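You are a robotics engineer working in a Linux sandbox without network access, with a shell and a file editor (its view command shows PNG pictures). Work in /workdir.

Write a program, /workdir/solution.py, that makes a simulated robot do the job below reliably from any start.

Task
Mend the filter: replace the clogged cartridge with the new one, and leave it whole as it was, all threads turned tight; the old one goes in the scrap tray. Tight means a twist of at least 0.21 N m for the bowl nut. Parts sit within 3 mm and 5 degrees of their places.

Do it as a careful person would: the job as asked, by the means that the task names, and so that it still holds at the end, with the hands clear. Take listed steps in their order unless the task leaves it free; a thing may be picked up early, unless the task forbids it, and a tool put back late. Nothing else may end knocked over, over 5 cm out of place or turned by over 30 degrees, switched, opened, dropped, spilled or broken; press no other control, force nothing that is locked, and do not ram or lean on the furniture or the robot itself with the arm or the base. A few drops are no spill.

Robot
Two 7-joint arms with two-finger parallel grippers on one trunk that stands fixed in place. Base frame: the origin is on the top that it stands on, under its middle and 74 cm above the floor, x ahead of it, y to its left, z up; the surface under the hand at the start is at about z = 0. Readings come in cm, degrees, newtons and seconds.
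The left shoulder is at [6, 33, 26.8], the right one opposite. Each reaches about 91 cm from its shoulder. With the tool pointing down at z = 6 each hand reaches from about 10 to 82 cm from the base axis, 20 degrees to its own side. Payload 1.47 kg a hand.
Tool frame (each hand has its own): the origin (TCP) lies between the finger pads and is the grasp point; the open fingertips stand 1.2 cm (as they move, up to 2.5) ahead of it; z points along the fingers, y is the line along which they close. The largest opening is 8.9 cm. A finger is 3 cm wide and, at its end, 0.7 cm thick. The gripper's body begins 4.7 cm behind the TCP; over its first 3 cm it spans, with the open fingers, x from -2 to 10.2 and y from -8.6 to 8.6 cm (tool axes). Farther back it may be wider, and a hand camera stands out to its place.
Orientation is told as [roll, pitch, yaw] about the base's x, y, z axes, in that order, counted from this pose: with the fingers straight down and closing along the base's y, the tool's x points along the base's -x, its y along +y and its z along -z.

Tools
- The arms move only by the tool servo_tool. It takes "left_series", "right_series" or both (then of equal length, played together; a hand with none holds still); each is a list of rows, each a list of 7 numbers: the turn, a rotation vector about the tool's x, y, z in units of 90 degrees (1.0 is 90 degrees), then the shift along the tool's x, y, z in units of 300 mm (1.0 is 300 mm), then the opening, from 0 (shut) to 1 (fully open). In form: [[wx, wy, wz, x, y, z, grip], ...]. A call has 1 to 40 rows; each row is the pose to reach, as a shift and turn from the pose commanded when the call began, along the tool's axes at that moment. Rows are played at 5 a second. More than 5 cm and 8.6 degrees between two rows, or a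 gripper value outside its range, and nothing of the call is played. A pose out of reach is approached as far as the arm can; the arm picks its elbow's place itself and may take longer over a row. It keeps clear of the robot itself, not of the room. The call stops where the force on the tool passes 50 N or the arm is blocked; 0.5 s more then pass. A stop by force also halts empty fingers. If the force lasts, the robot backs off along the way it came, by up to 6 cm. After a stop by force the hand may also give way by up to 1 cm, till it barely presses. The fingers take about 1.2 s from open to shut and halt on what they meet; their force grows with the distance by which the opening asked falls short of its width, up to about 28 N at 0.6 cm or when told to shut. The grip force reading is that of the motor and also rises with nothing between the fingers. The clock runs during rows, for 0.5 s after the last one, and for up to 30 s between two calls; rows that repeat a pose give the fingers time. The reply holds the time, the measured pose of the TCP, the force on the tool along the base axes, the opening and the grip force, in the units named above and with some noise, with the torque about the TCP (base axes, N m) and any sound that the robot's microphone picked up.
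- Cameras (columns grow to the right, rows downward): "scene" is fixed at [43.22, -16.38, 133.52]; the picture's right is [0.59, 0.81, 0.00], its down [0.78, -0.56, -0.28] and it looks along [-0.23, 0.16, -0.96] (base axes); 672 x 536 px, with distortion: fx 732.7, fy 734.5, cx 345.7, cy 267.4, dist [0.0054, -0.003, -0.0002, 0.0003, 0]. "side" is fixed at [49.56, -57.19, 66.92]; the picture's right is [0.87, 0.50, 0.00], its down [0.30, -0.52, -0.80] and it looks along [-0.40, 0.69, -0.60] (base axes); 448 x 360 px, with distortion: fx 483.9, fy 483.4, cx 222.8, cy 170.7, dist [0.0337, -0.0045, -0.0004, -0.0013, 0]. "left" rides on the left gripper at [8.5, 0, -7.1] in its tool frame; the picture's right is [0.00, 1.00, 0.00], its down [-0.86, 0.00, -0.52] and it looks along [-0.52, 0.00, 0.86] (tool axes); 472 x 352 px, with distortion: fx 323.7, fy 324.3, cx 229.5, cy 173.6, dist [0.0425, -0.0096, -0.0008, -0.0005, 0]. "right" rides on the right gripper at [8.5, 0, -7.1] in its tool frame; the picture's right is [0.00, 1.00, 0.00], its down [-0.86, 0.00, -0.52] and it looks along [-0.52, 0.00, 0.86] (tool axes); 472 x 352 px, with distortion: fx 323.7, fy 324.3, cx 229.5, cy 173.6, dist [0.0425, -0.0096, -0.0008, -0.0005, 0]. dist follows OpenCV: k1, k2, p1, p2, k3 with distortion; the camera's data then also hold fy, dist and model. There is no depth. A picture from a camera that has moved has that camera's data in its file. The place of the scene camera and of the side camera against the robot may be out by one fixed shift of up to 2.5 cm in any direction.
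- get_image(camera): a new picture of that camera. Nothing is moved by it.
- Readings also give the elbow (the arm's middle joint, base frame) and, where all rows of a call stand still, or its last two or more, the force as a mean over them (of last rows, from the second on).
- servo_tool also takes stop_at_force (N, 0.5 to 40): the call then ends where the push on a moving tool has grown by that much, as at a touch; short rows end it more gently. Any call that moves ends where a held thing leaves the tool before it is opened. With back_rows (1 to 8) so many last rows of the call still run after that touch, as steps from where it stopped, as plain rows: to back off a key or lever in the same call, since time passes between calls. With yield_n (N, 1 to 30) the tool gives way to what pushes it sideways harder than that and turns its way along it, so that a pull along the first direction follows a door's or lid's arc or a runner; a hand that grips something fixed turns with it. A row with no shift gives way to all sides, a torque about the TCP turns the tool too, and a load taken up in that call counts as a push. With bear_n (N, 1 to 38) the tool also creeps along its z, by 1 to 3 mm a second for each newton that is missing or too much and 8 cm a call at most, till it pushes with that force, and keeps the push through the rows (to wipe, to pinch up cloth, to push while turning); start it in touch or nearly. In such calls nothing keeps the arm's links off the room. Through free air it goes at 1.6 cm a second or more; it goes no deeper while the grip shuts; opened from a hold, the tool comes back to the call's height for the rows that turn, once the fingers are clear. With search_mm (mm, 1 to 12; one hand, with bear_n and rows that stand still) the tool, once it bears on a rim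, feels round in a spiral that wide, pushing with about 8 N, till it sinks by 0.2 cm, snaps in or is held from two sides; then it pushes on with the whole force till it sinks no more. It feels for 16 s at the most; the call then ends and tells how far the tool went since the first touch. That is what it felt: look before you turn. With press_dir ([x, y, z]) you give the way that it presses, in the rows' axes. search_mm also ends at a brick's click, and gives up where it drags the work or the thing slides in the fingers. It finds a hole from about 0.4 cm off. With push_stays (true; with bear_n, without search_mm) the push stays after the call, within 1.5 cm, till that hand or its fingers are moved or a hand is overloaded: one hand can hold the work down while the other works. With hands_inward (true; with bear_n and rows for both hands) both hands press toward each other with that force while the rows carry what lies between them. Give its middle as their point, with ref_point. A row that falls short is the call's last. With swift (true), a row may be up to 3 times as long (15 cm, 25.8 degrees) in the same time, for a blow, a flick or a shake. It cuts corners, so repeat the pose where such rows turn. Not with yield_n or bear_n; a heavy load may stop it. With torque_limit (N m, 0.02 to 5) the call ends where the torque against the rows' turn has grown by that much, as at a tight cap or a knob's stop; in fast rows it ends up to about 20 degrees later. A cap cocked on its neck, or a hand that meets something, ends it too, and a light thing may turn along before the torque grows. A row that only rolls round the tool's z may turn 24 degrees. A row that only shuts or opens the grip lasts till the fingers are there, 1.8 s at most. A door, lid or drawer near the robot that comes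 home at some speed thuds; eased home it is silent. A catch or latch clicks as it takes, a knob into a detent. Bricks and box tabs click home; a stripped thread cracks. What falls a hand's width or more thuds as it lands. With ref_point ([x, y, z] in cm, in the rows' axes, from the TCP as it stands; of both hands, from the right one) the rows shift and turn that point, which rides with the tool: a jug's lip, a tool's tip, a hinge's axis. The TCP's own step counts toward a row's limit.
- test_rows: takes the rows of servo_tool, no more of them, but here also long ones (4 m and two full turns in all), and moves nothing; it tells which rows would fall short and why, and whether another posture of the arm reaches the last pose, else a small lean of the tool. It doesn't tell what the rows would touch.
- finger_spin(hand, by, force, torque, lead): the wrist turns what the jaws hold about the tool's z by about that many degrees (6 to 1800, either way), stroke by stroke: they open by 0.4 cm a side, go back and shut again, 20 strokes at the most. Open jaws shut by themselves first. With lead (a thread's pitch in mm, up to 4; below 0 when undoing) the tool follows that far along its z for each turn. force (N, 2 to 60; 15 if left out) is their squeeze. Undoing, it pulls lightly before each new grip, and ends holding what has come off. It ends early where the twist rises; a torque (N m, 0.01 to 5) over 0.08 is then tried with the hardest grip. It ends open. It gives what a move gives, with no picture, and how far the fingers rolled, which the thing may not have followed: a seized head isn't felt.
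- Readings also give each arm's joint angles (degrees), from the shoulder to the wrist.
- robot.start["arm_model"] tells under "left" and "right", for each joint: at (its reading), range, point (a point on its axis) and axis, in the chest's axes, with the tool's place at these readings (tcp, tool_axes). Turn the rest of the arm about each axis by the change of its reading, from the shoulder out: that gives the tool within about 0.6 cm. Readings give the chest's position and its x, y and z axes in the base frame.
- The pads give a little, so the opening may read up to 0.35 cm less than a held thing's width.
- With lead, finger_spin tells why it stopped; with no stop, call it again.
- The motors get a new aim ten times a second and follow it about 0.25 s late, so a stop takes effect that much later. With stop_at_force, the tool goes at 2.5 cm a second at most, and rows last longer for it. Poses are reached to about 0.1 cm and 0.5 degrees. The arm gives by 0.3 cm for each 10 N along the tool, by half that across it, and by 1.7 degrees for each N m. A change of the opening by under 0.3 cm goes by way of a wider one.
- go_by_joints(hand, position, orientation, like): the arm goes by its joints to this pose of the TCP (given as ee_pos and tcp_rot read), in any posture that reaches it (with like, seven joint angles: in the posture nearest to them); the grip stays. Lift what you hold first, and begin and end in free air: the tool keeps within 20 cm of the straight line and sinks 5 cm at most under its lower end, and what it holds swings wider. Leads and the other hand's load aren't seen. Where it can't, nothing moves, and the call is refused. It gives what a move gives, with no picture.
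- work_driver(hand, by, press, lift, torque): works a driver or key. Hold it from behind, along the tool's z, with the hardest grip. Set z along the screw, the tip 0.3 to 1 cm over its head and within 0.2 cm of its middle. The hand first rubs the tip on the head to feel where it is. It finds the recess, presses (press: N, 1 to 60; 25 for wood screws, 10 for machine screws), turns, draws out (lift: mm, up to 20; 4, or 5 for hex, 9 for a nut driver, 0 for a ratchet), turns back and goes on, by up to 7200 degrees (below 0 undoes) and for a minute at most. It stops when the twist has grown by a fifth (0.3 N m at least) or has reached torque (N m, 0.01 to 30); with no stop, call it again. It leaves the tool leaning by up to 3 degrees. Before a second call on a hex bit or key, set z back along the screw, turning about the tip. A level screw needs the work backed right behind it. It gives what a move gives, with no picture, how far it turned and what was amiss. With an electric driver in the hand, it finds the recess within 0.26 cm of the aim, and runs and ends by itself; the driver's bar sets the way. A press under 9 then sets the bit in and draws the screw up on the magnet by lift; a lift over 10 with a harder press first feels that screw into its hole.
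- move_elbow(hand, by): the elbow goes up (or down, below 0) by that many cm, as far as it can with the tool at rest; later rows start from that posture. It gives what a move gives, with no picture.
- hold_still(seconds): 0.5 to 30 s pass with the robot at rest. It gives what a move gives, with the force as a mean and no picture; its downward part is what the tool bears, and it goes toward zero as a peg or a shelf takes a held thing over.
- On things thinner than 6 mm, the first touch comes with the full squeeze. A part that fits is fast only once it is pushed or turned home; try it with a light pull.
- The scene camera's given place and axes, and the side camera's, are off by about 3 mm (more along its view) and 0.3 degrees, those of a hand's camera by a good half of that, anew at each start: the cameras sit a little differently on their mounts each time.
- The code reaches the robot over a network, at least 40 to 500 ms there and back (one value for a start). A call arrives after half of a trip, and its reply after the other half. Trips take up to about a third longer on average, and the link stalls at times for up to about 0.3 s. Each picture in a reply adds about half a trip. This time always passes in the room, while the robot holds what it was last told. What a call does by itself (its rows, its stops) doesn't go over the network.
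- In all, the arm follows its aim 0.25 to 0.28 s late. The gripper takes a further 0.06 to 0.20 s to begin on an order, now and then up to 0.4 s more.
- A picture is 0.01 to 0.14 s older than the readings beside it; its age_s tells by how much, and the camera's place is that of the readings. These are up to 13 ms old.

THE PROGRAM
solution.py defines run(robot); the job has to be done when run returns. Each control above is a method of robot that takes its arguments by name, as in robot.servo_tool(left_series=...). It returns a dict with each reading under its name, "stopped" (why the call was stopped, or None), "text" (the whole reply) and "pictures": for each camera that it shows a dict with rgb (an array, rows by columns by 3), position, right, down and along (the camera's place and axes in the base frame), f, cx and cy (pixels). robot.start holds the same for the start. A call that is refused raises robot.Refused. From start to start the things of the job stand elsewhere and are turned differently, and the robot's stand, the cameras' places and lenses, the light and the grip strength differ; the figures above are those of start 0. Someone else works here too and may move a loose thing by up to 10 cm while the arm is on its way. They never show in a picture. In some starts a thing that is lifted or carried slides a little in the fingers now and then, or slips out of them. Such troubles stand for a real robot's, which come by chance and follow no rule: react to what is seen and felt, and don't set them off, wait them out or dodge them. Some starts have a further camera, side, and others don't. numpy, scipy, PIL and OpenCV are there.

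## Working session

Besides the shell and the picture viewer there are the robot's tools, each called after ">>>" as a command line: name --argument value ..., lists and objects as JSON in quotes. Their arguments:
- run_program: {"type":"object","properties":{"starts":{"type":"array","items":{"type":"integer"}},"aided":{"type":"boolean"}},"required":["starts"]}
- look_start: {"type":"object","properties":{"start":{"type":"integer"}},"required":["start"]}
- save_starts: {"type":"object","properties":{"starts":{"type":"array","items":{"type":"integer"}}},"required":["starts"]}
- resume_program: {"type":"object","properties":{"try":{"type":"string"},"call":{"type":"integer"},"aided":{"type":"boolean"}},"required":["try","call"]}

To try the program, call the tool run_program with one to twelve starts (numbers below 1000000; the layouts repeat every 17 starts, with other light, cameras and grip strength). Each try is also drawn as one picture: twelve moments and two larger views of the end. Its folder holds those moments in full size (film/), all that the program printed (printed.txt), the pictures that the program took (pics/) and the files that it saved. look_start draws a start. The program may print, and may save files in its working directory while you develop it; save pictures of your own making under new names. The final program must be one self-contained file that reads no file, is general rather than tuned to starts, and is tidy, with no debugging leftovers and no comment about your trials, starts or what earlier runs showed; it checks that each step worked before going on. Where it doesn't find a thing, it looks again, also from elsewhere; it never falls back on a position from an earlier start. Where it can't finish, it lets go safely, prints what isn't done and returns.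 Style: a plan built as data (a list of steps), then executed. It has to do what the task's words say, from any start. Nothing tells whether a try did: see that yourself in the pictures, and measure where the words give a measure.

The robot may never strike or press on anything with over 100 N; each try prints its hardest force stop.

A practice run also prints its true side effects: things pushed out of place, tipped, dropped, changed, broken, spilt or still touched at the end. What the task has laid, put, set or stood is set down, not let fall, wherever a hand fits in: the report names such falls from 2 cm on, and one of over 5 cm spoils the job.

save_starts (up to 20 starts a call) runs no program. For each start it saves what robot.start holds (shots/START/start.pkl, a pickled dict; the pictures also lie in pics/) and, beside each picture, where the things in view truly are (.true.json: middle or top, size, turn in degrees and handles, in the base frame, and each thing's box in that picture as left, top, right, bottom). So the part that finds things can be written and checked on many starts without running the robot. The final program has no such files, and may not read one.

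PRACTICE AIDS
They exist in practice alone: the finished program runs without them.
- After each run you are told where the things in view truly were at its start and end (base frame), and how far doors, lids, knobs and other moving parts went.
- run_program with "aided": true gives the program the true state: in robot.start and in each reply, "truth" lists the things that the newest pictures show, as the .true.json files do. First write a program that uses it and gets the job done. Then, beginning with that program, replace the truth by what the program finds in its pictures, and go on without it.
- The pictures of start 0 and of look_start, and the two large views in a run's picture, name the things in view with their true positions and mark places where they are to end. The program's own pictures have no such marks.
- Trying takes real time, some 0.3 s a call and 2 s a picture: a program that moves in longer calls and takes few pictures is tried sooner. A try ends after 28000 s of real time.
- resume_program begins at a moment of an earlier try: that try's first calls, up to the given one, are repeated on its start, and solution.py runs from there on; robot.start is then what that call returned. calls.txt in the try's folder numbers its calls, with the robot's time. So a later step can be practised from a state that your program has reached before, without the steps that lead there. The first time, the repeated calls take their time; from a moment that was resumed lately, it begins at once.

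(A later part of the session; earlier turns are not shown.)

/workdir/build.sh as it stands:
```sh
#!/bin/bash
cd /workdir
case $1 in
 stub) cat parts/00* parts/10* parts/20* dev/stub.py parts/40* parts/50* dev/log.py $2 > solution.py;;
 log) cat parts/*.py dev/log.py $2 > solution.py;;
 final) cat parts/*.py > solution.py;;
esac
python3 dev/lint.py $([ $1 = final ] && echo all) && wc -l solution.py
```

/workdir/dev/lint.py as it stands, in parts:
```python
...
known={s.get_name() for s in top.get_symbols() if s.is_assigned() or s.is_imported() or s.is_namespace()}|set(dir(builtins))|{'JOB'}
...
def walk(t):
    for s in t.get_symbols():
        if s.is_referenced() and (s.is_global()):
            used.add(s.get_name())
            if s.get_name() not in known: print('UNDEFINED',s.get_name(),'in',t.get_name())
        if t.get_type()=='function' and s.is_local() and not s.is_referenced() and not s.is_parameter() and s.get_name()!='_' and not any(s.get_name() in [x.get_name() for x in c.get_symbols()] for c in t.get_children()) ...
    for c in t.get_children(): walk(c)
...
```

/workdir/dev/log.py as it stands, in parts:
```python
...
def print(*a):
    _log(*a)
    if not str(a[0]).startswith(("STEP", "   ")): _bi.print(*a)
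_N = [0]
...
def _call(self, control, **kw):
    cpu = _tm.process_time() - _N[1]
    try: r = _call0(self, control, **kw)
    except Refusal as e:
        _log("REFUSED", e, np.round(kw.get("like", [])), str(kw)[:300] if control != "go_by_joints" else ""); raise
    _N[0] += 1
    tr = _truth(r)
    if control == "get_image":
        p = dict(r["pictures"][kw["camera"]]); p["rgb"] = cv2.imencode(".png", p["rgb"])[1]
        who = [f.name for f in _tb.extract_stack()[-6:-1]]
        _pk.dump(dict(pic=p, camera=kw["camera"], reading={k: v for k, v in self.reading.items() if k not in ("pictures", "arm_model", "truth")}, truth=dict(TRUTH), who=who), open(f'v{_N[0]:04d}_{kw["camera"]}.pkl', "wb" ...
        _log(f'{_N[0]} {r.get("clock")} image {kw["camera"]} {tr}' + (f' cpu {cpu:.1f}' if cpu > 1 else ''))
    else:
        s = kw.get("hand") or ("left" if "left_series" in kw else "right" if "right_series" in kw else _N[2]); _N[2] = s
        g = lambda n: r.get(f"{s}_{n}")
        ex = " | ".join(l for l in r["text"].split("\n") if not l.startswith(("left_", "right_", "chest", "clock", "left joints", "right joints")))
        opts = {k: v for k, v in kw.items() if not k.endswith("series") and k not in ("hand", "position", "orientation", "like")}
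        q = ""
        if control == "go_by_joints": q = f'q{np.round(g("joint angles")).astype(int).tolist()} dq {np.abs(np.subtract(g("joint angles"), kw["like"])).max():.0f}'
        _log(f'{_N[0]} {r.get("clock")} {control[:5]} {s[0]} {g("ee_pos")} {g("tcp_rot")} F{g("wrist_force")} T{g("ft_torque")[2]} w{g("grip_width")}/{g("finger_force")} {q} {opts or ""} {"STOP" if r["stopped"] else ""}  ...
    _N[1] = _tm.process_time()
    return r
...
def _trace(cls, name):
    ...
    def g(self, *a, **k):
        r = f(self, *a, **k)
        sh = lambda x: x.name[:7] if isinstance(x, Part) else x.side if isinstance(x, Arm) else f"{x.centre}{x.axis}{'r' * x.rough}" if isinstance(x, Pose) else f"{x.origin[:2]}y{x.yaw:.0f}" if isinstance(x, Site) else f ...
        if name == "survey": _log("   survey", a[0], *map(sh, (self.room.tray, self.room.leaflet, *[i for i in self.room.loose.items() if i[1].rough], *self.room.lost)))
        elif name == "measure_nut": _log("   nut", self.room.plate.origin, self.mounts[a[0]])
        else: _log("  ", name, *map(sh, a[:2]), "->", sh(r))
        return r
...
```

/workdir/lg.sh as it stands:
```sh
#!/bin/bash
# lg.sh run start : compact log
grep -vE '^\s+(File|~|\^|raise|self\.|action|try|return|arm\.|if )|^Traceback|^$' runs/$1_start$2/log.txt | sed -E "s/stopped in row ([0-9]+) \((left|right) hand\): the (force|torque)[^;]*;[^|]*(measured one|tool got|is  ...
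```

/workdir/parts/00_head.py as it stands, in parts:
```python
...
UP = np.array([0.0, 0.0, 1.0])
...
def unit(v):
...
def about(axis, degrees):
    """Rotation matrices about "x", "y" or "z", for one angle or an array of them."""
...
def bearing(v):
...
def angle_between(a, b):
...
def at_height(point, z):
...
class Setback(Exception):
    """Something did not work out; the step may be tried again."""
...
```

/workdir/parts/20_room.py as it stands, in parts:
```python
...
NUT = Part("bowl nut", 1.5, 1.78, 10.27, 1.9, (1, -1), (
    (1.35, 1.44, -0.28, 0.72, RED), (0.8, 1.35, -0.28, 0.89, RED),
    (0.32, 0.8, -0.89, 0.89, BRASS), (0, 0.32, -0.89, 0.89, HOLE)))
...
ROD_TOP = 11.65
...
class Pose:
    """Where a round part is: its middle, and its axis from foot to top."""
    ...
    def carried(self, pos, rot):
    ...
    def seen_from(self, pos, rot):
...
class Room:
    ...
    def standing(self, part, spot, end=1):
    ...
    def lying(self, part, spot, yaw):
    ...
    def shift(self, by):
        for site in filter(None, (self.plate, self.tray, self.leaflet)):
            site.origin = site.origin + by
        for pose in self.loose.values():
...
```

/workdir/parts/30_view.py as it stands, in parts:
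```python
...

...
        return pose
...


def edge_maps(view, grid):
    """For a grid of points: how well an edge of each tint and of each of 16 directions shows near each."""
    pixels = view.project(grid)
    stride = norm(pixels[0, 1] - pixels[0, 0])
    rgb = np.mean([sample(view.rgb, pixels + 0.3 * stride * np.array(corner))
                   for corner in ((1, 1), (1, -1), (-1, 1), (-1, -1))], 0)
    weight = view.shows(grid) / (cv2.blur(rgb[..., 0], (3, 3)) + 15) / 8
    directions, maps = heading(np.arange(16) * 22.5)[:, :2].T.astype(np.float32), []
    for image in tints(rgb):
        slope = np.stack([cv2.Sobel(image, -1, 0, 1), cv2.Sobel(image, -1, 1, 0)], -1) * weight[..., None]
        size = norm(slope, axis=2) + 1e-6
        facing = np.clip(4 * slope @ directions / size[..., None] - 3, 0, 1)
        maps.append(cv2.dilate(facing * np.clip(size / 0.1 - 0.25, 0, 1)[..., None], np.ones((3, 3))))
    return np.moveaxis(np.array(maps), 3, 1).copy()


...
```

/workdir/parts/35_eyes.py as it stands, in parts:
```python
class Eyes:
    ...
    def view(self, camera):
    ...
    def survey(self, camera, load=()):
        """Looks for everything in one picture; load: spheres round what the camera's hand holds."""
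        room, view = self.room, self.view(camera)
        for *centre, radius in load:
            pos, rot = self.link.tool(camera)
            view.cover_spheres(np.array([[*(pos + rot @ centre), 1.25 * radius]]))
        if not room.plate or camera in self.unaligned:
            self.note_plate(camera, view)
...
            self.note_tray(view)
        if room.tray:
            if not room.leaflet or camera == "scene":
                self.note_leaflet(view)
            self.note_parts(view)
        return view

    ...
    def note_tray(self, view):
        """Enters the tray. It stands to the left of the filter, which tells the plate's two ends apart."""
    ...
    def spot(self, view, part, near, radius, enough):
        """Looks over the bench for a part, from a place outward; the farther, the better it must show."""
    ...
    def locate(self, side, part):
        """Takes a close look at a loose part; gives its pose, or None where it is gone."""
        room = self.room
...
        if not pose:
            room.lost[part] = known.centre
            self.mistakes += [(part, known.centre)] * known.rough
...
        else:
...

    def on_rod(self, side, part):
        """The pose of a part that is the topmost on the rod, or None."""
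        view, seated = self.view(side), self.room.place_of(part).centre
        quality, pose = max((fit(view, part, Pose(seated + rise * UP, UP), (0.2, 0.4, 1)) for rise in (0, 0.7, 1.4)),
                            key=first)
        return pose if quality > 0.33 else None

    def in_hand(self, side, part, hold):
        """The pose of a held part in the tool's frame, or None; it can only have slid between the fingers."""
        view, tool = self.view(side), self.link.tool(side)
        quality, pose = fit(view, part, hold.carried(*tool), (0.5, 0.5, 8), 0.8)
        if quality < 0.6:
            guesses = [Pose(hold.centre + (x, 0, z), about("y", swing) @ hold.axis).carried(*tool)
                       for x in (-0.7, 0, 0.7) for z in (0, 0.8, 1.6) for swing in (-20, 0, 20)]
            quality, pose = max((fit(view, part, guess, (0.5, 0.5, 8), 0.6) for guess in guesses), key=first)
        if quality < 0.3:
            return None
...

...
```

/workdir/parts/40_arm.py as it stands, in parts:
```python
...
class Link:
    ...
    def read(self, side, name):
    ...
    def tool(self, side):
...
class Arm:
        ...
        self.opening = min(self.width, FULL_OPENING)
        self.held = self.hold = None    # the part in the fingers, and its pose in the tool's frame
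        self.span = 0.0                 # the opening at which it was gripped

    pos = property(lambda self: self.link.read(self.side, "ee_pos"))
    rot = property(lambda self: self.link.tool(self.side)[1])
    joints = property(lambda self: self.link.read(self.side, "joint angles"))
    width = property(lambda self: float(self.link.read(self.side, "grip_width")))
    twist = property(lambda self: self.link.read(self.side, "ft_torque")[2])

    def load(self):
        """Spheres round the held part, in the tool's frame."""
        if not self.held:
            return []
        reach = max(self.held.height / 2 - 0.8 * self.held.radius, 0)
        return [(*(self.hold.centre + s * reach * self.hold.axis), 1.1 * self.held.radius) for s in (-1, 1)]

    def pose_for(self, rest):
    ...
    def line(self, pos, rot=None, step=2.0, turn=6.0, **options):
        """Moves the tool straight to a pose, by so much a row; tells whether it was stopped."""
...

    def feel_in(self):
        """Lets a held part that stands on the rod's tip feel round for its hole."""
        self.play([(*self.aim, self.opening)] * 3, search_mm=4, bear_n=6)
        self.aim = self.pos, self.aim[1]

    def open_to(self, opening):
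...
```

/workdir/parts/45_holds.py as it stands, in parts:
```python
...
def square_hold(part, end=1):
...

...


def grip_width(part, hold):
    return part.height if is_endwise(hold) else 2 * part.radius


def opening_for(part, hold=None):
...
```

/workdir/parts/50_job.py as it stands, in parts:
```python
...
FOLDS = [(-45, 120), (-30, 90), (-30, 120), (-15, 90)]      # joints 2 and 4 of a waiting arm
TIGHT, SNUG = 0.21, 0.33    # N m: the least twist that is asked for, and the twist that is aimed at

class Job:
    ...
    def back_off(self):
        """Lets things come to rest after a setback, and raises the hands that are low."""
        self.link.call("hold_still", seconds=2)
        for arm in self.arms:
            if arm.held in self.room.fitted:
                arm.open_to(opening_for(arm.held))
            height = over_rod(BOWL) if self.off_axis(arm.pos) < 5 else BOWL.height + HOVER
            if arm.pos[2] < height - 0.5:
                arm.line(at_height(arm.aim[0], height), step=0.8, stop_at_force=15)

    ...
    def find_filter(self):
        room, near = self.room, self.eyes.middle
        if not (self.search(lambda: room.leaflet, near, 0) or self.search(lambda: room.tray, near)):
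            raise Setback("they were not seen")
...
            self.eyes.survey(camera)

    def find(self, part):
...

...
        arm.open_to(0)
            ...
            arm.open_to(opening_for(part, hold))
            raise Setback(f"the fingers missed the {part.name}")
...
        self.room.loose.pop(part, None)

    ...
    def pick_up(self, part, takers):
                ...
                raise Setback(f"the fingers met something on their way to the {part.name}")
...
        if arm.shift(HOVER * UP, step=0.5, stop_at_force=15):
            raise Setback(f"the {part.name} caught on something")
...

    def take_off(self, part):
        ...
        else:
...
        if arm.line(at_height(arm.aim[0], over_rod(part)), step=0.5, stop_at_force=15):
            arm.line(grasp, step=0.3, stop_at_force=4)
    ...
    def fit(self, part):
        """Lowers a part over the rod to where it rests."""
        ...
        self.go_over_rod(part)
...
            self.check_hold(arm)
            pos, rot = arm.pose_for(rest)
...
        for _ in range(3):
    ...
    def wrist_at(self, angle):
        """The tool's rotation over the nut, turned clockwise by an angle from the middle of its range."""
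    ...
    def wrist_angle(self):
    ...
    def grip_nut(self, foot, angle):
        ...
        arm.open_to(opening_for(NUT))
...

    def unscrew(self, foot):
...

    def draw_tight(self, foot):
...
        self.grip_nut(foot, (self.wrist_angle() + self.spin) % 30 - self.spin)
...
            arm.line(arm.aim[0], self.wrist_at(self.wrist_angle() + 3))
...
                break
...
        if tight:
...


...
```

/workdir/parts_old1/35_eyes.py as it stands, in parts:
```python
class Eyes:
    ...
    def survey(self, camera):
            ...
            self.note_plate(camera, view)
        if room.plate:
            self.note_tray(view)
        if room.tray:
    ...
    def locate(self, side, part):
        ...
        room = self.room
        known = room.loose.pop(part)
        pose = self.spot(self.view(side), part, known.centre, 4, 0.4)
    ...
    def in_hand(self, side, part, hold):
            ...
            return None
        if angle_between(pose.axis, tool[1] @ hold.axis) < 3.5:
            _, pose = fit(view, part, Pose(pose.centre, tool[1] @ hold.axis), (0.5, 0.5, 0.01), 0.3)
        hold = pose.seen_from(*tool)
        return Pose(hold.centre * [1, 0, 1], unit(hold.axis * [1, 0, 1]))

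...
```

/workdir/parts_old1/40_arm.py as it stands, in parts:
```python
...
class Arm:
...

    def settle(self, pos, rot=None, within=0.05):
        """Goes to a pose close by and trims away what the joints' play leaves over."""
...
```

View /workdir/v/a.png

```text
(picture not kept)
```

```bash
cd /workdir && cat > dev/ed.py <<'E'
def sub(f,a,b,n=1):
    import glob
    f=glob.glob(f'/workdir/parts/{f}*')[0] if f[0].isdigit() else f
    s=open(f).read();assert s.count(a)>=1,(f,a);open(f,'w').write(s.replace(a,b) if n==0 else s.replace(a,b,n))
def cut(f,a,z,b):
    "replace from a up to (not including) z"
    import glob
    f=glob.glob(f'/workdir/parts/{f}*')[0] if f[0].isdigit() else f
    s=open(f).read();i=s.index(a);j=s.index(z,i+1);open(f,'w').write(s[:i]+b+s[j:])
E
python3 - <<'E'
exec(open('dev/ed.py').read())
sub('30','def edge_maps(view, grid):','''def pinned(view, part, pose, expected):
    """Size tells distance only roughly, so a fit near the expected height and axis is made anew with these given."""
    if abs(pose.centre[2] - expected.centre[2]) > 0.35 or angle_between(pose.axis, expected.axis) > 3.5:
        return pose
    ray = pose.centre - view.origin
    centre = view.origin + ray * (expected.centre[2] - view.origin[2]) / ray[2]
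    return fit(view, part, Pose(centre, expected.axis), (0.5, 0.01, 0.01), 0.3)[1]


def edge_maps(view, grid):''')
cut('35','''        known = room.loose.pop(part)''','    def on_rod','''        known, view = room.loose.pop(part), self.view(side)
        pose = self.spot(view, part, known.centre, 4, 0.4)
        if not pose:
            room.lost[part] = known.centre
            self.mistakes += [(part, known.centre)] * known.rough
        elif pose.end:
            room.loose[part] = pinned(view, part, pose, room.standing(part, pose.centre, pose.end))
        else:
            room.loose[part] = pinned(view, part, pose, room.lying(part, pose.centre, bearing(pose.axis)))
        return room.loose.get(part)

''')
cut('35','''        if angle_between(pose.axis, tool[1] @ hold.axis) < 3.5''','        return Pose(hold.centre *','''        hold = pinned(view, part, pose, hold.carried(*tool)).seen_from(*tool)
''')
sub('35','''        if room.plate:
            self.note_tray(view)''','''        if room.plate and not (room.tray and camera in self.unaligned):
            self.note_tray(view)''')
sub('20','''            pose.centre = pose.centre + by''','''            pose.centre = pose.centre + by * pose.rough''')
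cut('40','''
    def twist(self)''','''
    def load(self)''','''    twist = property(lambda self: self.link.read(self.side, "ft_torque")[2])
''')
cut('40','    def settle(self','    def feel_in','')
cut('50','    def draw_tight','\n\nPLAN','''    def draw_tight(self, foot):
        """Turns the nut on by a few degrees at a time; tells whether two readings of its twist show it tight."""
        arm, twists = self.fitter, [0.0]
        self.grip_nut(foot, (self.wrist_angle() + self.spin) % 30 - self.spin)
        for step in range(20):
            arm.line(arm.aim[0], self.wrist_at(self.wrist_angle() + 3))
            twists = sorted(twists + [arm.twist])
            if twists[-2] > SNUG or (step > 7 and twists[-2] < 0.08):
                break
        tight = twists[-2] > (TIGHT + SNUG) / 2
        if tight:
            print(f"The bowl nut took a twist of {twists[-2]:.2f} N m.")
        return tight
''')
sub('50','0.21, 0.30 ','0.21, 0.33 ')
sub('50','''        arm.line(arm.aim[0], arm.aim[1] @ about("z", angle - self.wrist_angle()), turn=22)
        arm.settle(at_height(self.room.plate.origin, foot + NUT.height / 2 + NUT.grip), self.wrist_at(angle))
        self.grip(arm, NUT, square_hold(NUT))
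''','''        centre = at_height(self.room.plate.origin, foot + NUT.height / 2)
        arm.line(centre + NUT.grip * UP, self.wrist_at(angle), step=0.6, turn=22)
        self.grip(arm, NUT, square_hold(NUT), centre)
''')
sub('50','''            arm.settle(pos + (ROD_TOP + clearance - foot) * UP, rot)''','''            arm.line(pos + (ROD_TOP + clearance - foot) * UP, rot, step=0.5, stop_at_force=5)''')
sub('50','for clearance in (2, 0.5):','for clearance in (2, 0.7):')
sub('50','def grip(self, arm, part, hold):','def grip(self, arm, part, hold, centre):')
sub('50','''        arm.held, arm.hold, arm.span = part, hold, arm.width
''','''        arm.held, arm.span = part, arm.width
        arm.hold = Pose((centre - arm.pos) @ arm.rot * [1, 0, 1], hold.axis)
''')
sub('50','self.grip(arm, part, hold)\n','self.grip(arm, part, hold, pose.centre)\n')
sub('50','self.grip(arm, part, square_hold(part))\n','self.grip(arm, part, square_hold(part), grasp - part.grip * UP)\n')
sub('50','''            raise Setback("they were not seen")
''','''            raise Setback("they were not seen")
        for camera in list(self.eyes.unaligned):
            self.eyes.survey(camera)
''')
sub('35','''        return Pose(hold.centre * [1, 0, 1], unit(hold.axis * [1, 0, 1]))''','''        return Pose(hold.centre * [1, 0, 1], unit(hold.axis * ([0, 1, 0] if is_endwise(hold) else [1, 0, 1])))''')
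sub('45','''def grip_width(part, hold):
    return part.height if abs(hold.axis[1]) > 0.7 else''','''def is_endwise(hold):
    return abs(hold.axis[1]) > 0.7


def grip_width(part, hold):
    return part.height if is_endwise(hold) else''')
sub('dev/log.py','_trace(Arm, "twist")\n','')
sub('dev/log.py','(self.room.plate, self.room.tray, self.room.leaflet, *self.room.loose.items())','(self.room.tray, self.room.leaflet, *[i for i in self.room.loose.items() if i[1].rough], *self.room.lost)')
sub('dev/lint.py',"and len(sys.argv)>1: print('unused local'","and len(sys.argv)>2: print('unused local'")
E
./build.sh final; ./build.sh log
```

```text
unused ['beads'] ['run']
long []
1723 solution.py
1788 solution.py
```

>>> run_program --starts '[102,103,104,105,108,109,110,111,112,113]' --aided true

```text
start 102: the program ran to its end; ended at 527 s after 320 calls; force stops 0; side effects: none; picture: runs/022_start102/film.png
truly, at the start (base frame, cm): new cartridge middle [10.3, 20.6, 2.8], turned -147.0 degrees; filter bowl middle [16.0, 5.0, 7.2], turned 90.0 degrees; bowl nut middle [16.0, 5.0, 11.2], turned 90.0 degrees; clogged cartridge middle [16.0, 5.0, 6.8], turned 90.0 degrees; scrap top [15.0, -17.0, 0.4], turned 90.0 degrees; scrap tray middle [15.0, -17.0, 1.8], turned 90.0 degrees
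truly, at the end (base frame, cm): new cartridge middle [16.0, 5.0, 6.8], turned 84.0 degrees; filter bowl middle [16.1, 5.0, 7.2], turned 81.0 degrees; bowl nut middle [16.0, 5.0, 11.8], turned 80.0 degrees; clogged cartridge middle [15.1, -17.3, 3.2], turned 71.0 degrees; scrap top [15.0, -17.0, 0.4], turned 90.0 degrees; scrap tray middle [15.0, -17.0, 1.8], turned 90.0 degrees; vacuum filter leaflet middle [-22.7, 14.5, 13.3], turned 83.0 degrees
Trying to turn the bowl nut tight: servo_tool was refused: row 1 steps farther than a row can; nothing moved.
Trying to turn the bowl nut tight: servo_tool was refused: row 1 steps farther than a row can; nothing moved.
Trying to turn the bowl nut tight: servo_tool was refused: row 1 steps farther than a row can; nothing moved.
Trying to turn the bowl nut tight: servo_tool was refused: row 1 steps farther than a row can; nothing moved.
Trying to turn the bowl nut tight: servo_tool was refused: row 1 steps farther than a row can; nothing moved.
Trying to turn the bowl nut tight: servo_tool was refused: row 1 steps farther than a row can; nothing moved.
Not done: turn the bowl nut tight; take the hands clear

start 103: the program ran to its end; ended at 437 s after 292 calls; force stops 0; side effects: none; picture: runs/022_start103/film.png
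truly, at the start (base frame, cm): new cartridge middle [20.5, 7.3, 2.8], turned 99.0 degrees; filter bowl middle [45.0, 11.0, 7.2], turned -180.0 degrees; bowl nut middle [45.0, 11.0, 11.2], turned -180.0 degrees; clogged cartridge middle [45.0, 11.0, 6.8], turned 180.0 degrees; scrap top [67.0, 10.0, 0.4], turned 180.0 degrees; vacuum filter leaflet middle [57.3, -23.8, 13.3], turned -170.0 degrees; scrap tray middle [67.0, 10.0, 1.8], turned 180.0 degrees
truly, at the end (base frame, cm): new cartridge middle [45.0, 11.0, 6.8], turned 139.0 degrees; filter bowl middle [45.1, 11.0, 7.2], turned -170.0 degrees; bowl nut middle [45.0, 11.0, 11.8], turned -45.0 degrees; clogged cartridge middle [67.1, 10.2, 3.2], turned -180.0 degrees; scrap top [67.0, 10.0, 0.4], turned 180.0 degrees; vacuum filter leaflet middle [57.3, -23.8, 13.3], turned -170.0 degrees
Trying to turn the bowl nut tight: servo_tool was refused: row 1 steps farther than a row can; nothing moved.
Trying to turn the bowl nut tight: servo_tool was refused: row 1 steps farther than a row can; nothing moved.
Trying to turn the bowl nut tight: servo_tool was refused: row 1 steps farther than a row can; nothing moved.
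Trying to turn the bowl nut tight: servo_tool was refused: row 1 steps farther than a row can; nothing moved.
Trying to turn the bowl nut tight: servo_tool was refused: row 1 steps farther than a row can; nothing moved.
Trying to turn the bowl nut tight: servo_tool was refused: row 1 steps farther than a row can; nothing moved.
Not done: turn the bowl nut tight; take the hands clear

start 104: the program ran to its end; ended at 501 s after 278 calls; force stops 0; side effects: none; picture: runs/022_start104/film.png
truly, at the start (base frame, cm): new cartridge middle [22.2, 27.7, 2.8], turned 173.0 degrees; filter bowl middle [16.0, 15.0, 7.2], turned 90.0 degrees; bowl nut middle [16.0, 15.0, 11.2], turned 90.0 degrees; clogged cartridge middle [16.0, 15.0, 6.8], turned 90.0 degrees; scrap top [15.0, -7.0, 0.4], turned 90.0 degrees; scrap tray middle [15.0, -7.0, 1.8], turned 90.0 degrees
truly, at the end (base frame, cm): new cartridge middle [16.0, 15.1, 6.8], turned 178.0 degrees; filter bowl middle [16.0, 15.1, 7.2], turned 85.0 degrees; bowl nut middle [16.0, 15.0, 11.8], turned -167.0 degrees; clogged cartridge middle [14.7, -7.1, 3.2], turned 100.0 degrees; scrap top [15.0, -7.0, 0.4], turned 90.0 degrees; scrap tray middle [15.0, -7.0, 1.8], turned 90.0 degrees
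Trying to turn the bowl nut tight: servo_tool was refused: row 1 steps farther than a row can; nothing moved.
Trying to turn the bowl nut tight: servo_tool was refused: row 1 steps farther than a row can; nothing moved.
Trying to turn the bowl nut tight: servo_tool was refused: row 1 steps farther than a row can; nothing moved.
Trying to turn the bowl nut tight: servo_tool was refused: row 1 steps farther than a row can; nothing moved.
Trying to turn the bowl nut tight: servo_tool was refused: row 1 steps farther than a row can; nothing moved.
Trying to turn the bowl nut tight: servo_tool was refused: row 1 steps farther than a row can; nothing moved.
Not done: turn the bowl nut tight; take the hands clear

start 105: the program ran to its end; ended at 460 s after 324 calls; force stops 0; side effects: none; picture: runs/022_start105/film.png
truly, at the start (base frame, cm): new cartridge middle [37.0, -37.6, 2.8], turned -125.0 degrees; filter bowl middle [19.0, -25.0, 7.2], turned -90.0 degrees; bowl nut middle [19.0, -25.0, 11.2], turned -90.0 degrees; clogged cartridge middle [19.0, -25.0, 6.8], turned -90.0 degrees; scrap top [20.0, -3.0, 0.4], turned -90.0 degrees; vacuum filter leaflet middle [57.5, -21.6, 13.3], turned -79.0 degrees
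truly, at the end (base frame, cm): new cartridge middle [19.0, -25.0, 6.8], turned -100.0 degrees; filter bowl middle [19.0, -25.0, 7.2], turned -96.0 degrees; bowl nut middle [19.0, -25.0, 11.8], turned -12.0 degrees; clogged cartridge middle [19.8, -2.8, 3.2], turned -115.0 degrees; scrap top [20.0, -3.0, 0.4], turned -90.0 degrees
Trying to turn the bowl nut tight: servo_tool was refused: row 1 steps farther than a row can; nothing moved.
Trying to turn the bowl nut tight: servo_tool was refused: row 1 steps farther than a row can; nothing moved.
Trying to turn the bowl nut tight: servo_tool was refused: row 1 steps farther than a row can; nothing moved.
Trying to turn the bowl nut tight: servo_tool was refused: row 1 steps farther than a row can; nothing moved.
Trying to turn the bowl nut tight: servo_tool was refused: row 1 steps farther than a row can; nothing moved.
Trying to turn the bowl nut tight: servo_tool was refused: row 1 steps farther than a row can; nothing moved.
Not done: turn the bowl nut tight; take the hands clear

start 108: the program ran to its end; ended at 529 s after 338 calls; force stops 0; side effects: none; picture: runs/022_start108/film.png
truly, at the start (base frame, cm): new cartridge middle [27.2, 23.1, 2.8], turned 1.0 degrees; filter bowl middle [45.0, 11.0, 7.2], turned 180.0 degrees; bowl nut middle [45.0, 11.0, 11.2], turned 180.0 degrees; clogged cartridge middle [45.0, 11.0, 6.8], turned 180.0 degrees; scrap top [67.0, 10.0, 0.4], turned 180.0 degrees; vacuum filter leaflet middle [36.9, -11.7, 13.3], turned 177.0 degrees
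truly, at the end (base frame, cm): new cartridge middle [45.0, 11.0, 6.8], turned -28.0 degrees; filter bowl middle [44.9, 11.0, 7.2], turned -150.0 degrees; bowl nut middle [45.0, 11.0, 11.8], turned 151.0 degrees; clogged cartridge middle [67.3, 9.7, 3.2], turned 170.0 degrees; scrap top [67.0, 10.0, 0.4], turned 180.0 degrees; vacuum filter leaflet middle [36.9, -11.7, 13.3], turned 177.0 degrees
Trying to turn the bowl nut tight: servo_tool was refused: row 1 steps farther than a row can; nothing moved.
Trying to turn the bowl nut tight: servo_tool was refused: row 1 steps farther than a row can; nothing moved.
Trying to turn the bowl nut tight: servo_tool was refused: row 1 steps farther than a row can; nothing moved.
Trying to turn the bowl nut tight: servo_tool was refused: row 1 steps farther than a row can; nothing moved.
Trying to turn the bowl nut tight: servo_tool was refused: row 1 steps farther than a row can; nothing moved.
Trying to turn the bowl nut tight: servo_tool was refused: row 1 steps farther than a row can; nothing moved.
Not done: turn the bowl nut tight; take the hands clear

start 109: the program ran to its end; ended at 515 s after 320 calls; force stops 0; side effects: none; picture: runs/022_start109/film.png
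truly, at the start (base frame, cm): new cartridge middle [23.3, 31.6, 2.8], turned -26.0 degrees; filter bowl middle [31.1, 25.5, 7.2], turned -135.0 degrees; bowl nut middle [31.1, 25.5, 11.2], turned -135.0 degrees; clogged cartridge middle [31.1, 25.5, 6.8], turned -135.0 degrees; scrap top [47.4, 40.3, 0.4], turned -135.0 degrees; scrap tray middle [47.4, 40.3, 1.8], turned -135.0 degrees; vacuum filter leaflet middle [62.3, 12.7, 13.3], turned -119.0 degrees
truly, at the end (base frame, cm): new cartridge middle [31.1, 25.5, 6.8], turned -31.0 degrees; filter bowl middle [31.1, 25.5, 7.2], turned -145.0 degrees; bowl nut middle [31.1, 25.5, 11.8], turned 88.0 degrees; clogged cartridge middle [47.5, 40.3, 3.2], turned -100.0 degrees; scrap top [47.4, 40.3, 0.4], turned -135.0 degrees
Trying to turn the bowl nut tight: servo_tool was refused: row 1 steps farther than a row can; nothing moved.
Trying to turn the bowl nut tight: servo_tool was refused: row 1 steps farther than a row can; nothing moved.
Trying to turn the bowl nut tight: servo_tool was refused: row 1 steps farther than a row can; nothing moved.
Trying to turn the bowl nut tight: servo_tool was refused: row 1 steps farther than a row can; nothing moved.
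Trying to turn the bowl nut tight: servo_tool was refused: row 1 steps farther than a row can; nothing moved.
Trying to turn the bowl nut tight: servo_tool was refused: row 1 steps farther than a row can; nothing moved.
Not done: turn the bowl nut tight; take the hands clear

start 110: the program ran to its end; ended at 488 s after 315 calls; force stops 0; side effects: none; picture: runs/022_start110/film.png
truly, at the start (base frame, cm): new cartridge middle [18.1, -51.7, 2.8], turned -111.0 degrees; filter bowl middle [24.0, -30.0, 7.2], turned -90.0 degrees; bowl nut middle [24.0, -30.0, 11.2], turned -90.0 degrees; clogged cartridge middle [24.0, -30.0, 6.8], turned -90.0 degrees; scrap top [25.0, -8.0, 0.4], turned -90.0 degrees; scrap tray middle [25.0, -8.0, 1.8], turned -90.0 degrees; vacuum filter leaflet middle [60.7, -41.3, 13.3], turned -109.0 degrees
truly, at the end (base frame, cm): new cartridge middle [24.0, -30.0, 6.8], turned -68.0 degrees; filter bowl middle [24.0, -29.9, 7.2], turned -79.0 degrees; bowl nut middle [24.0, -30.0, 11.8], turned -171.0 degrees; clogged cartridge middle [25.0, -7.7, 3.2], turned -75.0 degrees; scrap top [25.0, -8.0, 0.4], turned -90.0 degrees; vacuum filter leaflet middle [60.7, -41.3, 13.3], turned -109.0 degrees
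Trying to turn the bowl nut tight: servo_tool was refused: row 1 steps farther than a row can; nothing moved.
Trying to turn the bowl nut tight: servo_tool was refused: row 1 steps farther than a row can; nothing moved.
Trying to turn the bowl nut tight: servo_tool was refused: row 1 steps farther than a row can; nothing moved.
Trying to turn the bowl nut tight: servo_tool was refused: row 1 steps farther than a row can; nothing moved.
Trying to turn the bowl nut tight: servo_tool was refused: row 1 steps farther than a row can; nothing moved.
Trying to turn the bowl nut tight: servo_tool was refused: row 1 steps farther than a row can; nothing moved.
Not done: turn the bowl nut tight; take the hands clear

start 111: the program ran to its end; ended at 517 s after 299 calls; force stops 0; side effects: none; picture: runs/022_start111/film.png
truly, at the start (base frame, cm): new cartridge middle [24.7, 25.8, 2.8], turned 0.0 degrees; filter bowl middle [16.0, 20.0, 7.2], turned 90.0 degrees; bowl nut middle [16.0, 20.0, 11.2], turned 90.0 degrees; clogged cartridge middle [16.0, 20.0, 6.8], turned 90.0 degrees; scrap top [15.0, -2.0, 0.4], turned 90.0 degrees
truly, at the end (base frame, cm): new cartridge middle [16.0, 20.0, 6.8], turned 10.0 degrees; filter bowl middle [16.1, 20.0, 7.2], turned 100.0 degrees; bowl nut middle [16.0, 20.0, 11.8], turned -114.0 degrees; clogged cartridge middle [15.0, -2.1, 3.2], turned 1.0 degrees; scrap top [15.0, -2.0, 0.4], turned 90.0 degrees; vacuum filter leaflet middle [-14.0, 29.5, 13.3], turned 101.0 degrees
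Trying to set the bowl nut on its thread: the bowl nut slipped out of the fingers.
Trying to set the bowl nut on its thread: the right arm was stopped on its way.
Trying to turn the bowl nut tight: servo_tool was refused: row 1 steps farther than a row can; nothing moved.
Trying to turn the bowl nut tight: servo_tool was refused: row 1 steps farther than a row can; nothing moved.
Trying to turn the bowl nut tight: servo_tool was refused: row 1 steps farther than a row can; nothing moved.
Trying to turn the bowl nut tight: servo_tool was refused: row 1 steps farther than a row can; nothing moved.
Trying to turn the bowl nut tight: servo_tool was refused: row 1 steps farther than a row can; nothing moved.
Trying to turn the bowl nut tight: servo_tool was refused: row 1 steps farther than a row can; nothing moved.
Not done: turn the bowl nut tight; take the hands clear

start 112: the program ran to its end; ended at 510 s after 305 calls; force stops 0; side effects: none; picture: runs/022_start112/film.png
truly, at the start (base frame, cm): new cartridge middle [32.9, 4.0, 2.8], turned 108.0 degrees; filter bowl middle [45.0, 11.0, 7.2], turned 180.0 degrees; bowl nut middle [45.0, 11.0, 11.2], turned 180.0 degrees; clogged cartridge middle [45.0, 11.0, 6.8], turned 180.0 degrees; scrap top [67.0, 10.0, 0.4], turned 180.0 degrees; vacuum filter leaflet middle [56.8, -13.4, 13.3], turned -173.0 degrees
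truly, at the end (base frame, cm): new cartridge middle [45.0, 11.0, 6.8], turned 123.0 degrees; filter bowl middle [45.1, 11.0, 7.2], turned 170.0 degrees; bowl nut middle [45.0, 11.0, 11.8], turned 15.0 degrees; clogged cartridge middle [67.1, 9.9, 3.2], turned -169.0 degrees; scrap top [67.0, 10.0, 0.4], turned 180.0 degrees
Trying to turn the bowl nut tight: servo_tool was refused: row 1 steps farther than a row can; nothing moved.
Trying to turn the bowl nut tight: servo_tool was refused: row 1 steps farther than a row can; nothing moved.
Trying to turn the bowl nut tight: servo_tool was refused: row 1 steps farther than a row can; nothing moved.
Trying to turn the bowl nut tight: servo_tool was refused: row 1 steps farther than a row can; nothing moved.
Trying to turn the bowl nut tight: servo_tool was refused: row 1 steps farther than a row can; nothing moved.
Trying to turn the bowl nut tight: servo_tool was refused: row 1 steps farther than a row can; nothing moved.
Not done: turn the bowl nut tight; take the hands clear

start 113: the program ran to its end; ended at 532 s after 352 calls; force stops 0; side effects: none; picture: runs/022_start113/film.png
truly, at the start (base frame, cm): new cartridge middle [23.2, -44.1, 2.8], turned 162.0 degrees; filter bowl middle [24.0, -30.0, 7.2], turned -90.0 degrees; bowl nut middle [24.0, -30.0, 11.2], turned -90.0 degrees; clogged cartridge middle [24.0, -30.0, 6.8], turned -90.0 degrees; scrap top [25.0, -8.0, 0.4], turned -90.0 degrees; scrap tray middle [25.0, -8.0, 1.8], turned -90.0 degrees; vacuum filter leaflet middle [58.1, -34.7, 13.3], turned -77.0 degrees
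truly, at the end (base frame, cm): new cartridge middle [24.0, -29.9, 6.8], turned 153.0 degrees; filter bowl middle [24.1, -30.0, 7.2], turned -80.0 degrees; bowl nut middle [24.0, -30.0, 11.8], turned -17.0 degrees; clogged cartridge middle [25.0, -7.9, 3.2], turned -105.0 degrees; scrap top [25.0, -8.0, 0.4], turned -90.0 degrees
Trying to fit the new cartridge: the new cartridge slipped out of the fingers.
Trying to turn the bowl nut tight: servo_tool was refused: row 1 steps farther than a row can; nothing moved.
Trying to turn the bowl nut tight: servo_tool was refused: row 1 steps farther than a row can; nothing moved.
Trying to turn the bowl nut tight: servo_tool was refused: row 1 steps farther than a row can; nothing moved.
Trying to turn the bowl nut tight: servo_tool was refused: row 1 steps farther than a row can; nothing moved.
Trying to turn the bowl nut tight: servo_tool was refused: row 1 steps farther than a row can; nothing moved.
Trying to turn the bowl nut tight: servo_tool was refused: row 1 steps farther than a row can; nothing moved.
Not done: turn the bowl nut tight; take the hands clear
```

```bash
cd /workdir && python3 - <<'E'
exec(open('dev/ed.py').read())
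sub('50','''        arm.line(centre + NUT.grip * UP, self.wrist_at(angle), step=0.6, turn=22)
''','''        arm.line(arm.aim[0], arm.aim[1] @ about("z", angle - self.wrist_angle()), turn=22)
        arm.line(centre + NUT.grip * UP, self.wrist_at(angle), step=0.5, stop_at_force=6)
''')
E
./lg.sh 022 111 | sed -n '/STEP set the bowl nut/,/STEP turn/p' | grep -v 'None image' | sed -E 's/F\[[^]]*\] T[-0-9.]+ //' | cut -c1-210 | head -70; grep -h "go_by.*STOP" runs/022_*/log.txt | cut -c1-400
```

```text
STEP set the bowl nut on its thread
218 392.9 servo r [16.04,20.02,16.64] [0.0,0.0,-169.9] w5.13/0.0 head pan,tilt: [17.4,68.8] 
219 394.4 go_by r [32.08,20.13,9.75] [0.1,0.2,165.0] w5.13/0.0 q[62,31,3,96,-2,53,80] dq 0 head pan,tilt: [17.4,68.8] 
 locate right bowl nu -> [32.06 20.13 0.89][-0. 0. 1.]
221 397.8 servo r [32.06,20.15,6.02] [0.0,0.2,165.1] w5.13/0.1 sf5 head pan,tilt: [17.4,68.8] 
 locate right bowl nu -> [32.08 20.13 0.89][-0. 0. 1.]
223 401.0 servo r [32.05,20.22,2.8] [0.0,0.3,165.0] w5.13/0.1 sf5 head pan,tilt: [17.4,68.8] 
224 402.7 servo r [32.02,20.22,2.77] [0.0,0.2,165.1] w2.96/27.9 head pan,tilt: [17.4,68.8] bowl n[32.1,20.2,0.9] y159 t0
225 406.4 servo r [32.14,20.12,9.82] [0.0,0.2,165.1] w2.96/27.6 sf15 head pan,tilt: [17.4,68.8] bowl n[32.2,20.1,7.9] y159 t0
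 in_hand right bowl nu -> [0.06 0. 1.88][-0. 0. -1.]
227 408.7 go_by r [26.23,20.6,13.64] [1.3,2.1,179.6] w2.52/0.6 q[77,25,-8,99,1,57,70] dq 1 head pan,tilt: [17.4,68.8] bowl n[22.3,20.5,2.6] y157 t35
Trying to set the bowl nut on its thread: the bowl nut slipped out of the fingers.
228 411.5 hold_ r [26.18,20.6,13.66] [1.3,2.0,179.6] w0.0/22.6 {'seconds': 2} head pan,tilt: [17.4,68.8] bowl n[24.0,19.5,0.9] y-114 t0
 survey scene [15. -2.16]y90 [-5.03 31.52]y101 (bowl nu [23.92 19.27 0.89][ 0. -0. 1.]r)
230 413.9 go_by r [26.18,20.64,13.82] [1.1,2.1,179.6] w0.0/22.0 q[76,25,-7,99,1,56,70] dq 8 STOP head pan,tilt: [17.4,68.8] | stopped (right hand): the held thing left the tool; the commanded pose is now the me
Trying to set the bowl nut on its thread: the right arm was stopped on its way.
231 416.8 hold_ r [26.17,20.58,13.7] [1.2,2.0,179.6] w0.0/22.4 {'seconds': 2} head pan,tilt: [17.4,68.8] 
232 418.2 go_by r [25.36,19.29,10.11] [-0.1,0.0,-179.8] w0.0/21.7 q[68,25,2,106,-1,49,70] dq 1 head pan,tilt: [17.4,68.8] 
233 420.6 servo r [25.29,19.29,10.08] [0.0,-0.1,-179.8] w8.82/0.0 head pan,tilt: [17.4,68.8] 
 locate right bowl nu -> [24.01 19.47 0.89][-0. 0. 1.]
235 423.3 servo r [25.29,19.3,10.17] [0.0,-0.1,-179.7] w5.04/0.1 head pan,tilt: [17.4,68.8] 
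236 425.0 go_by r [23.99,19.45,9.79] [-0.1,-0.1,-150.0] w5.04/0.1 q[72,25,-1,106,1,49,40] dq 2 head pan,tilt: [17.4,68.8] 
 locate right bowl nu -> [24.01 19.46 0.89][-0. 0. 1.]
238 428.4 servo r [24.01,19.48,5.97] [0.0,-0.2,-150.1] w5.04/0.0 sf5 head pan,tilt: [17.4,68.8] 
 locate right bowl nu -> [23.98 19.48 0.89][-0. 0. 1.]
240 431.5 servo r [23.98,19.46,2.71] [0.0,-0.2,-150.1] w5.04/0.0 sf5 head pan,tilt: [17.4,68.8] 
241 433.3 servo r [23.98,19.47,2.75] [-0.1,-0.2,-150.1] w2.97/26.9 head pan,tilt: [17.4,68.8] 
242 437.3 servo r [23.98,19.47,9.77] [-0.1,-0.1,-150.1] w2.97/28.2 sf15 head pan,tilt: [17.4,68.8] bowl n[24.0,19.5,7.9] y-114 t0
 in_hand right bowl nu -> [ 0.01 -0. 1.86][-0. -0. -1.]
244 439.7 go_by r [20.35,19.59,18.73] [1.5,0.5,-155.4] w2.94/27.4 q[95,18,-22,102,6,62,46] dq 3 head pan,tilt: [17.4,68.8] bowl n[20.4,19.5,16.9] y-109 t2
245 441.1 go_by r [15.99,19.91,16.9] [0.2,0.2,-159.8] w2.94/28.2 q[109,19,-33,106,12,58,51] dq 4 head pan,tilt: [17.4,68.8] bowl n[16.0,19.9,15.1] y-114 t1
 in_hand right bowl nu -> [-0.1 -0. 1.86][ 0. -0. -1.]
247 443.1 servo r [16.08,20.08,16.48] [-0.3,0.2,-160.1] w2.94/28.3 sf5 head pan,tilt: [17.4,68.8] bowl n[16.1,20.1,14.6] y-114 t0
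 in_hand right bowl nu -> [-0.06 0. 1.86][ 0. -0. -1.]
249 445.1 servo r [16.08,20.01,15.13] [-0.2,0.1,-160.1] w2.94/28.0 sf5 head pan,tilt: [17.4,68.8] bowl n[16.1,20.0,13.3] y-114 t0
250 446.2 servo r [16.08,20.0,15.12] [-0.2,0.1,-160.1] w2.94/28.0 sf4 head pan,tilt: [17.4,68.8] 
251 449.9 servo r [16.02,20.01,13.62] [-0.3,0.1,-160.2] w2.94/27.8 sf3 STOP head pan,tilt: [17.4,68.8] | row14 
252 451.6 servo r [16.02,20.02,13.61] [0.2,0.1,-160.2] w5.12/0.1 head pan,tilt: [17.4,68.8] 
253 453.1 servo r [16.04,20.0,16.73] [0.2,0.1,-160.2] w5.12/0.1 head pan,tilt: [17.4,68.8] 
 on_rod right bowl nu -> [16.01 20.02 11.81][-0. -0. 1.]
STEP turn the bowl nut tight
230 413.9 go_by r [26.18, 20.64, 13.82] [1.1, 2.1, 179.6] F[-0.2, -0.2, 0.3] T0.03 w0.0/22.0 q[76, 25, -7, 99, 1, 56, 70] dq 8  STOP head pan, tilt: [17.4, 68.8] | stopped (right hand): the held thing left the tool; the commanded pose is now the measured one 
```

```bash
cd /workdir && python3 - <<'E'
exec(open('dev/ed.py').read())
sub('50','''                arm.open_to(opening_for(arm.held))
''','''                arm.open_to(opening_for(arm.held))
            elif arm.width < 1:
                arm.open_to(1.5)
''')
sub('dev/log.py','"chest", "clock"','"chest", "head pan", "clock"')
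sub('dev/log.py','''    if not str(a[0]).startswith(("STEP", "   ")): _bi.print(*a)''','''    if not str(a[0]).startswith(("STEP", "   ")) and a not in _SAID: _bi.print(*a); _SAID.append(a)
_SAID = []''')
E
./build.sh log
```

```text
1792 solution.py
```

>>> run_program --starts '[114,115,116,117,118]' --aided true

```text
start 114: the program ran to its end; ended at 678 s after 485 calls; force stops 0; side effects: none; picture: runs/023_start114/film.png
truly, at the start (base frame, cm): new cartridge middle [2.0, -17.4, 2.8], turned -26.0 degrees; filter bowl middle [9.0, -5.0, 7.2], turned -90.0 degrees; bowl nut middle [9.0, -5.0, 11.2], turned -90.0 degrees; clogged cartridge middle [9.0, -5.0, 6.8], turned -90.0 degrees; scrap top [10.0, 17.0, 0.4], turned -90.0 degrees; vacuum filter leaflet middle [40.9, -9.6, 13.3], turned -107.0 degrees; torch middle [53.0, -62.5, 2.2], turned -35.0 degrees
truly, at the end (base frame, cm): new cartridge middle [9.1, -5.0, 6.8], turned 69.0 degrees; filter bowl middle [9.1, -5.1, 7.2], turned -75.0 degrees; bowl nut middle [9.0, -5.0, 11.2], turned 45.0 degrees; clogged cartridge middle [10.0, 17.3, 3.2], turned 15.0 degrees; scrap top [10.0, 17.0, 0.4], turned -90.0 degrees; scrap tray middle [10.0, 17.0, 1.8], turned -90.0 degrees; vacuum filter leaflet middle [40.9, -9.6, 13.3], turned -107.0 degrees
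The bowl nut took a twist of 0.34 N m.
The filter is mended, and the clogged cartridge is in the scrap tray.

start 115: the program ran to its end; ended at 709 s after 405 calls; force stops 0; side effects: none; picture: runs/023_start115/film.png
truly, at the start (base frame, cm): new cartridge middle [30.0, 24.1, 2.8], turned 134.0 degrees; filter bowl middle [16.0, 10.0, 7.2], turned 90.0 degrees; bowl nut middle [16.0, 10.0, 11.2], turned 90.0 degrees; clogged cartridge middle [16.0, 10.0, 6.8], turned 90.0 degrees; scrap top [15.0, -12.0, 0.4], turned 90.0 degrees
truly, at the end (base frame, cm): new cartridge middle [16.0, 9.9, 6.8], turned 95.0 degrees; filter bowl middle [16.1, 10.0, 7.2], turned 89.0 degrees; bowl nut middle [16.0, 10.0, 11.2], turned -86.0 degrees; clogged cartridge middle [15.1, -12.0, 3.2], turned 60.0 degrees; scrap top [15.0, -12.0, 0.4], turned 90.0 degrees
The bowl nut took a twist of 0.35 N m.
The filter is mended, and the clogged cartridge is in the scrap tray.

start 116: the program ran to its end; ended at 726 s after 425 calls; force stops 0; side effects: none; picture: runs/023_start116/film.png
truly, at the start (base frame, cm): new cartridge middle [19.8, -44.4, 2.8], turned -165.0 degrees; filter bowl middle [19.0, -25.0, 7.2], turned -90.0 degrees; bowl nut middle [19.0, -25.0, 11.2], turned -90.0 degrees; clogged cartridge middle [19.0, -25.0, 6.8], turned -90.0 degrees; scrap top [20.0, -3.0, 0.4], turned -90.0 degrees; vacuum filter leaflet middle [46.0, -33.4, 13.3], turned -92.0 degrees; scrap tray middle [20.0, -3.0, 1.8], turned -90.0 degrees
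truly, at the end (base frame, cm): new cartridge middle [19.0, -25.0, 6.8], turned 5.0 degrees; filter bowl middle [19.0, -25.0, 7.2], turned -91.0 degrees; bowl nut middle [19.0, -25.0, 11.2], turned -6.0 degrees; clogged cartridge middle [19.9, -2.6, 3.2], turned -85.0 degrees; scrap top [20.0, -3.0, 0.4], turned -90.0 degrees
The bowl nut took a twist of 0.34 N m.
The filter is mended, and the clogged cartridge is in the scrap tray.

start 117: the program ran to its end; ended at 556 s after 380 calls; force stops 0; side effects: none; picture: runs/023_start117/film.png
truly, at the start (base frame, cm): new cartridge middle [35.8, 20.6, 2.8], turned 31.0 degrees; filter bowl middle [45.0, 11.0, 7.2], turned -180.0 degrees; bowl nut middle [45.0, 11.0, 11.2], turned -180.0 degrees; clogged cartridge middle [45.0, 11.0, 6.8], turned 180.0 degrees; scrap top [67.0, 10.0, 0.4], turned 180.0 degrees; vacuum filter leaflet middle [40.2, -13.9, 13.3], turned 176.0 degrees
truly, at the end (base frame, cm): new cartridge middle [45.1, 11.0, 6.8], turned 18.0 degrees; filter bowl middle [45.1, 11.0, 7.2], turned -165.0 degrees; bowl nut middle [45.0, 11.0, 11.2], turned 31.0 degrees; clogged cartridge middle [67.3, 10.2, 3.2], turned 170.0 degrees; scrap top [67.0, 10.0, 0.4], turned 180.0 degrees; vacuum filter leaflet middle [40.2, -13.9, 13.3], turned 176.0 degrees
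The bowl nut took a twist of 0.38 N m.
The filter is mended, and the clogged cartridge is in the scrap tray.

start 118: the program ran to its end; ended at 647 s after 396 calls; force stops 0; side effects: none; picture: runs/023_start118/film.png
truly, at the start (base frame, cm): new cartridge middle [26.6, -54.4, 2.8], turned 100.0 degrees; filter bowl middle [19.0, -25.0, 7.2], turned -90.0 degrees; bowl nut middle [19.0, -25.0, 11.2], turned -90.0 degrees; clogged cartridge middle [19.0, -25.0, 6.8], turned -90.0 degrees; scrap top [20.0, -3.0, 0.4], turned -90.0 degrees; vacuum filter leaflet middle [46.0, -19.2, 13.3], turned -86.0 degrees; scrap tray middle [20.0, -3.0, 1.8], turned -90.0 degrees
truly, at the end (base frame, cm): new cartridge middle [18.9, -25.0, 6.8], turned 161.0 degrees; filter bowl middle [19.0, -24.9, 7.2], turned -62.0 degrees; bowl nut middle [19.0, -25.0, 11.2], turned -60.0 degrees; clogged cartridge middle [20.0, -3.1, 3.2], turned -86.0 degrees; scrap top [20.0, -3.0, 0.4], turned -90.0 degrees
The bowl nut took a twist of 0.38 N m.
The filter is mended, and the clogged cartridge is in the scrap tray.
```

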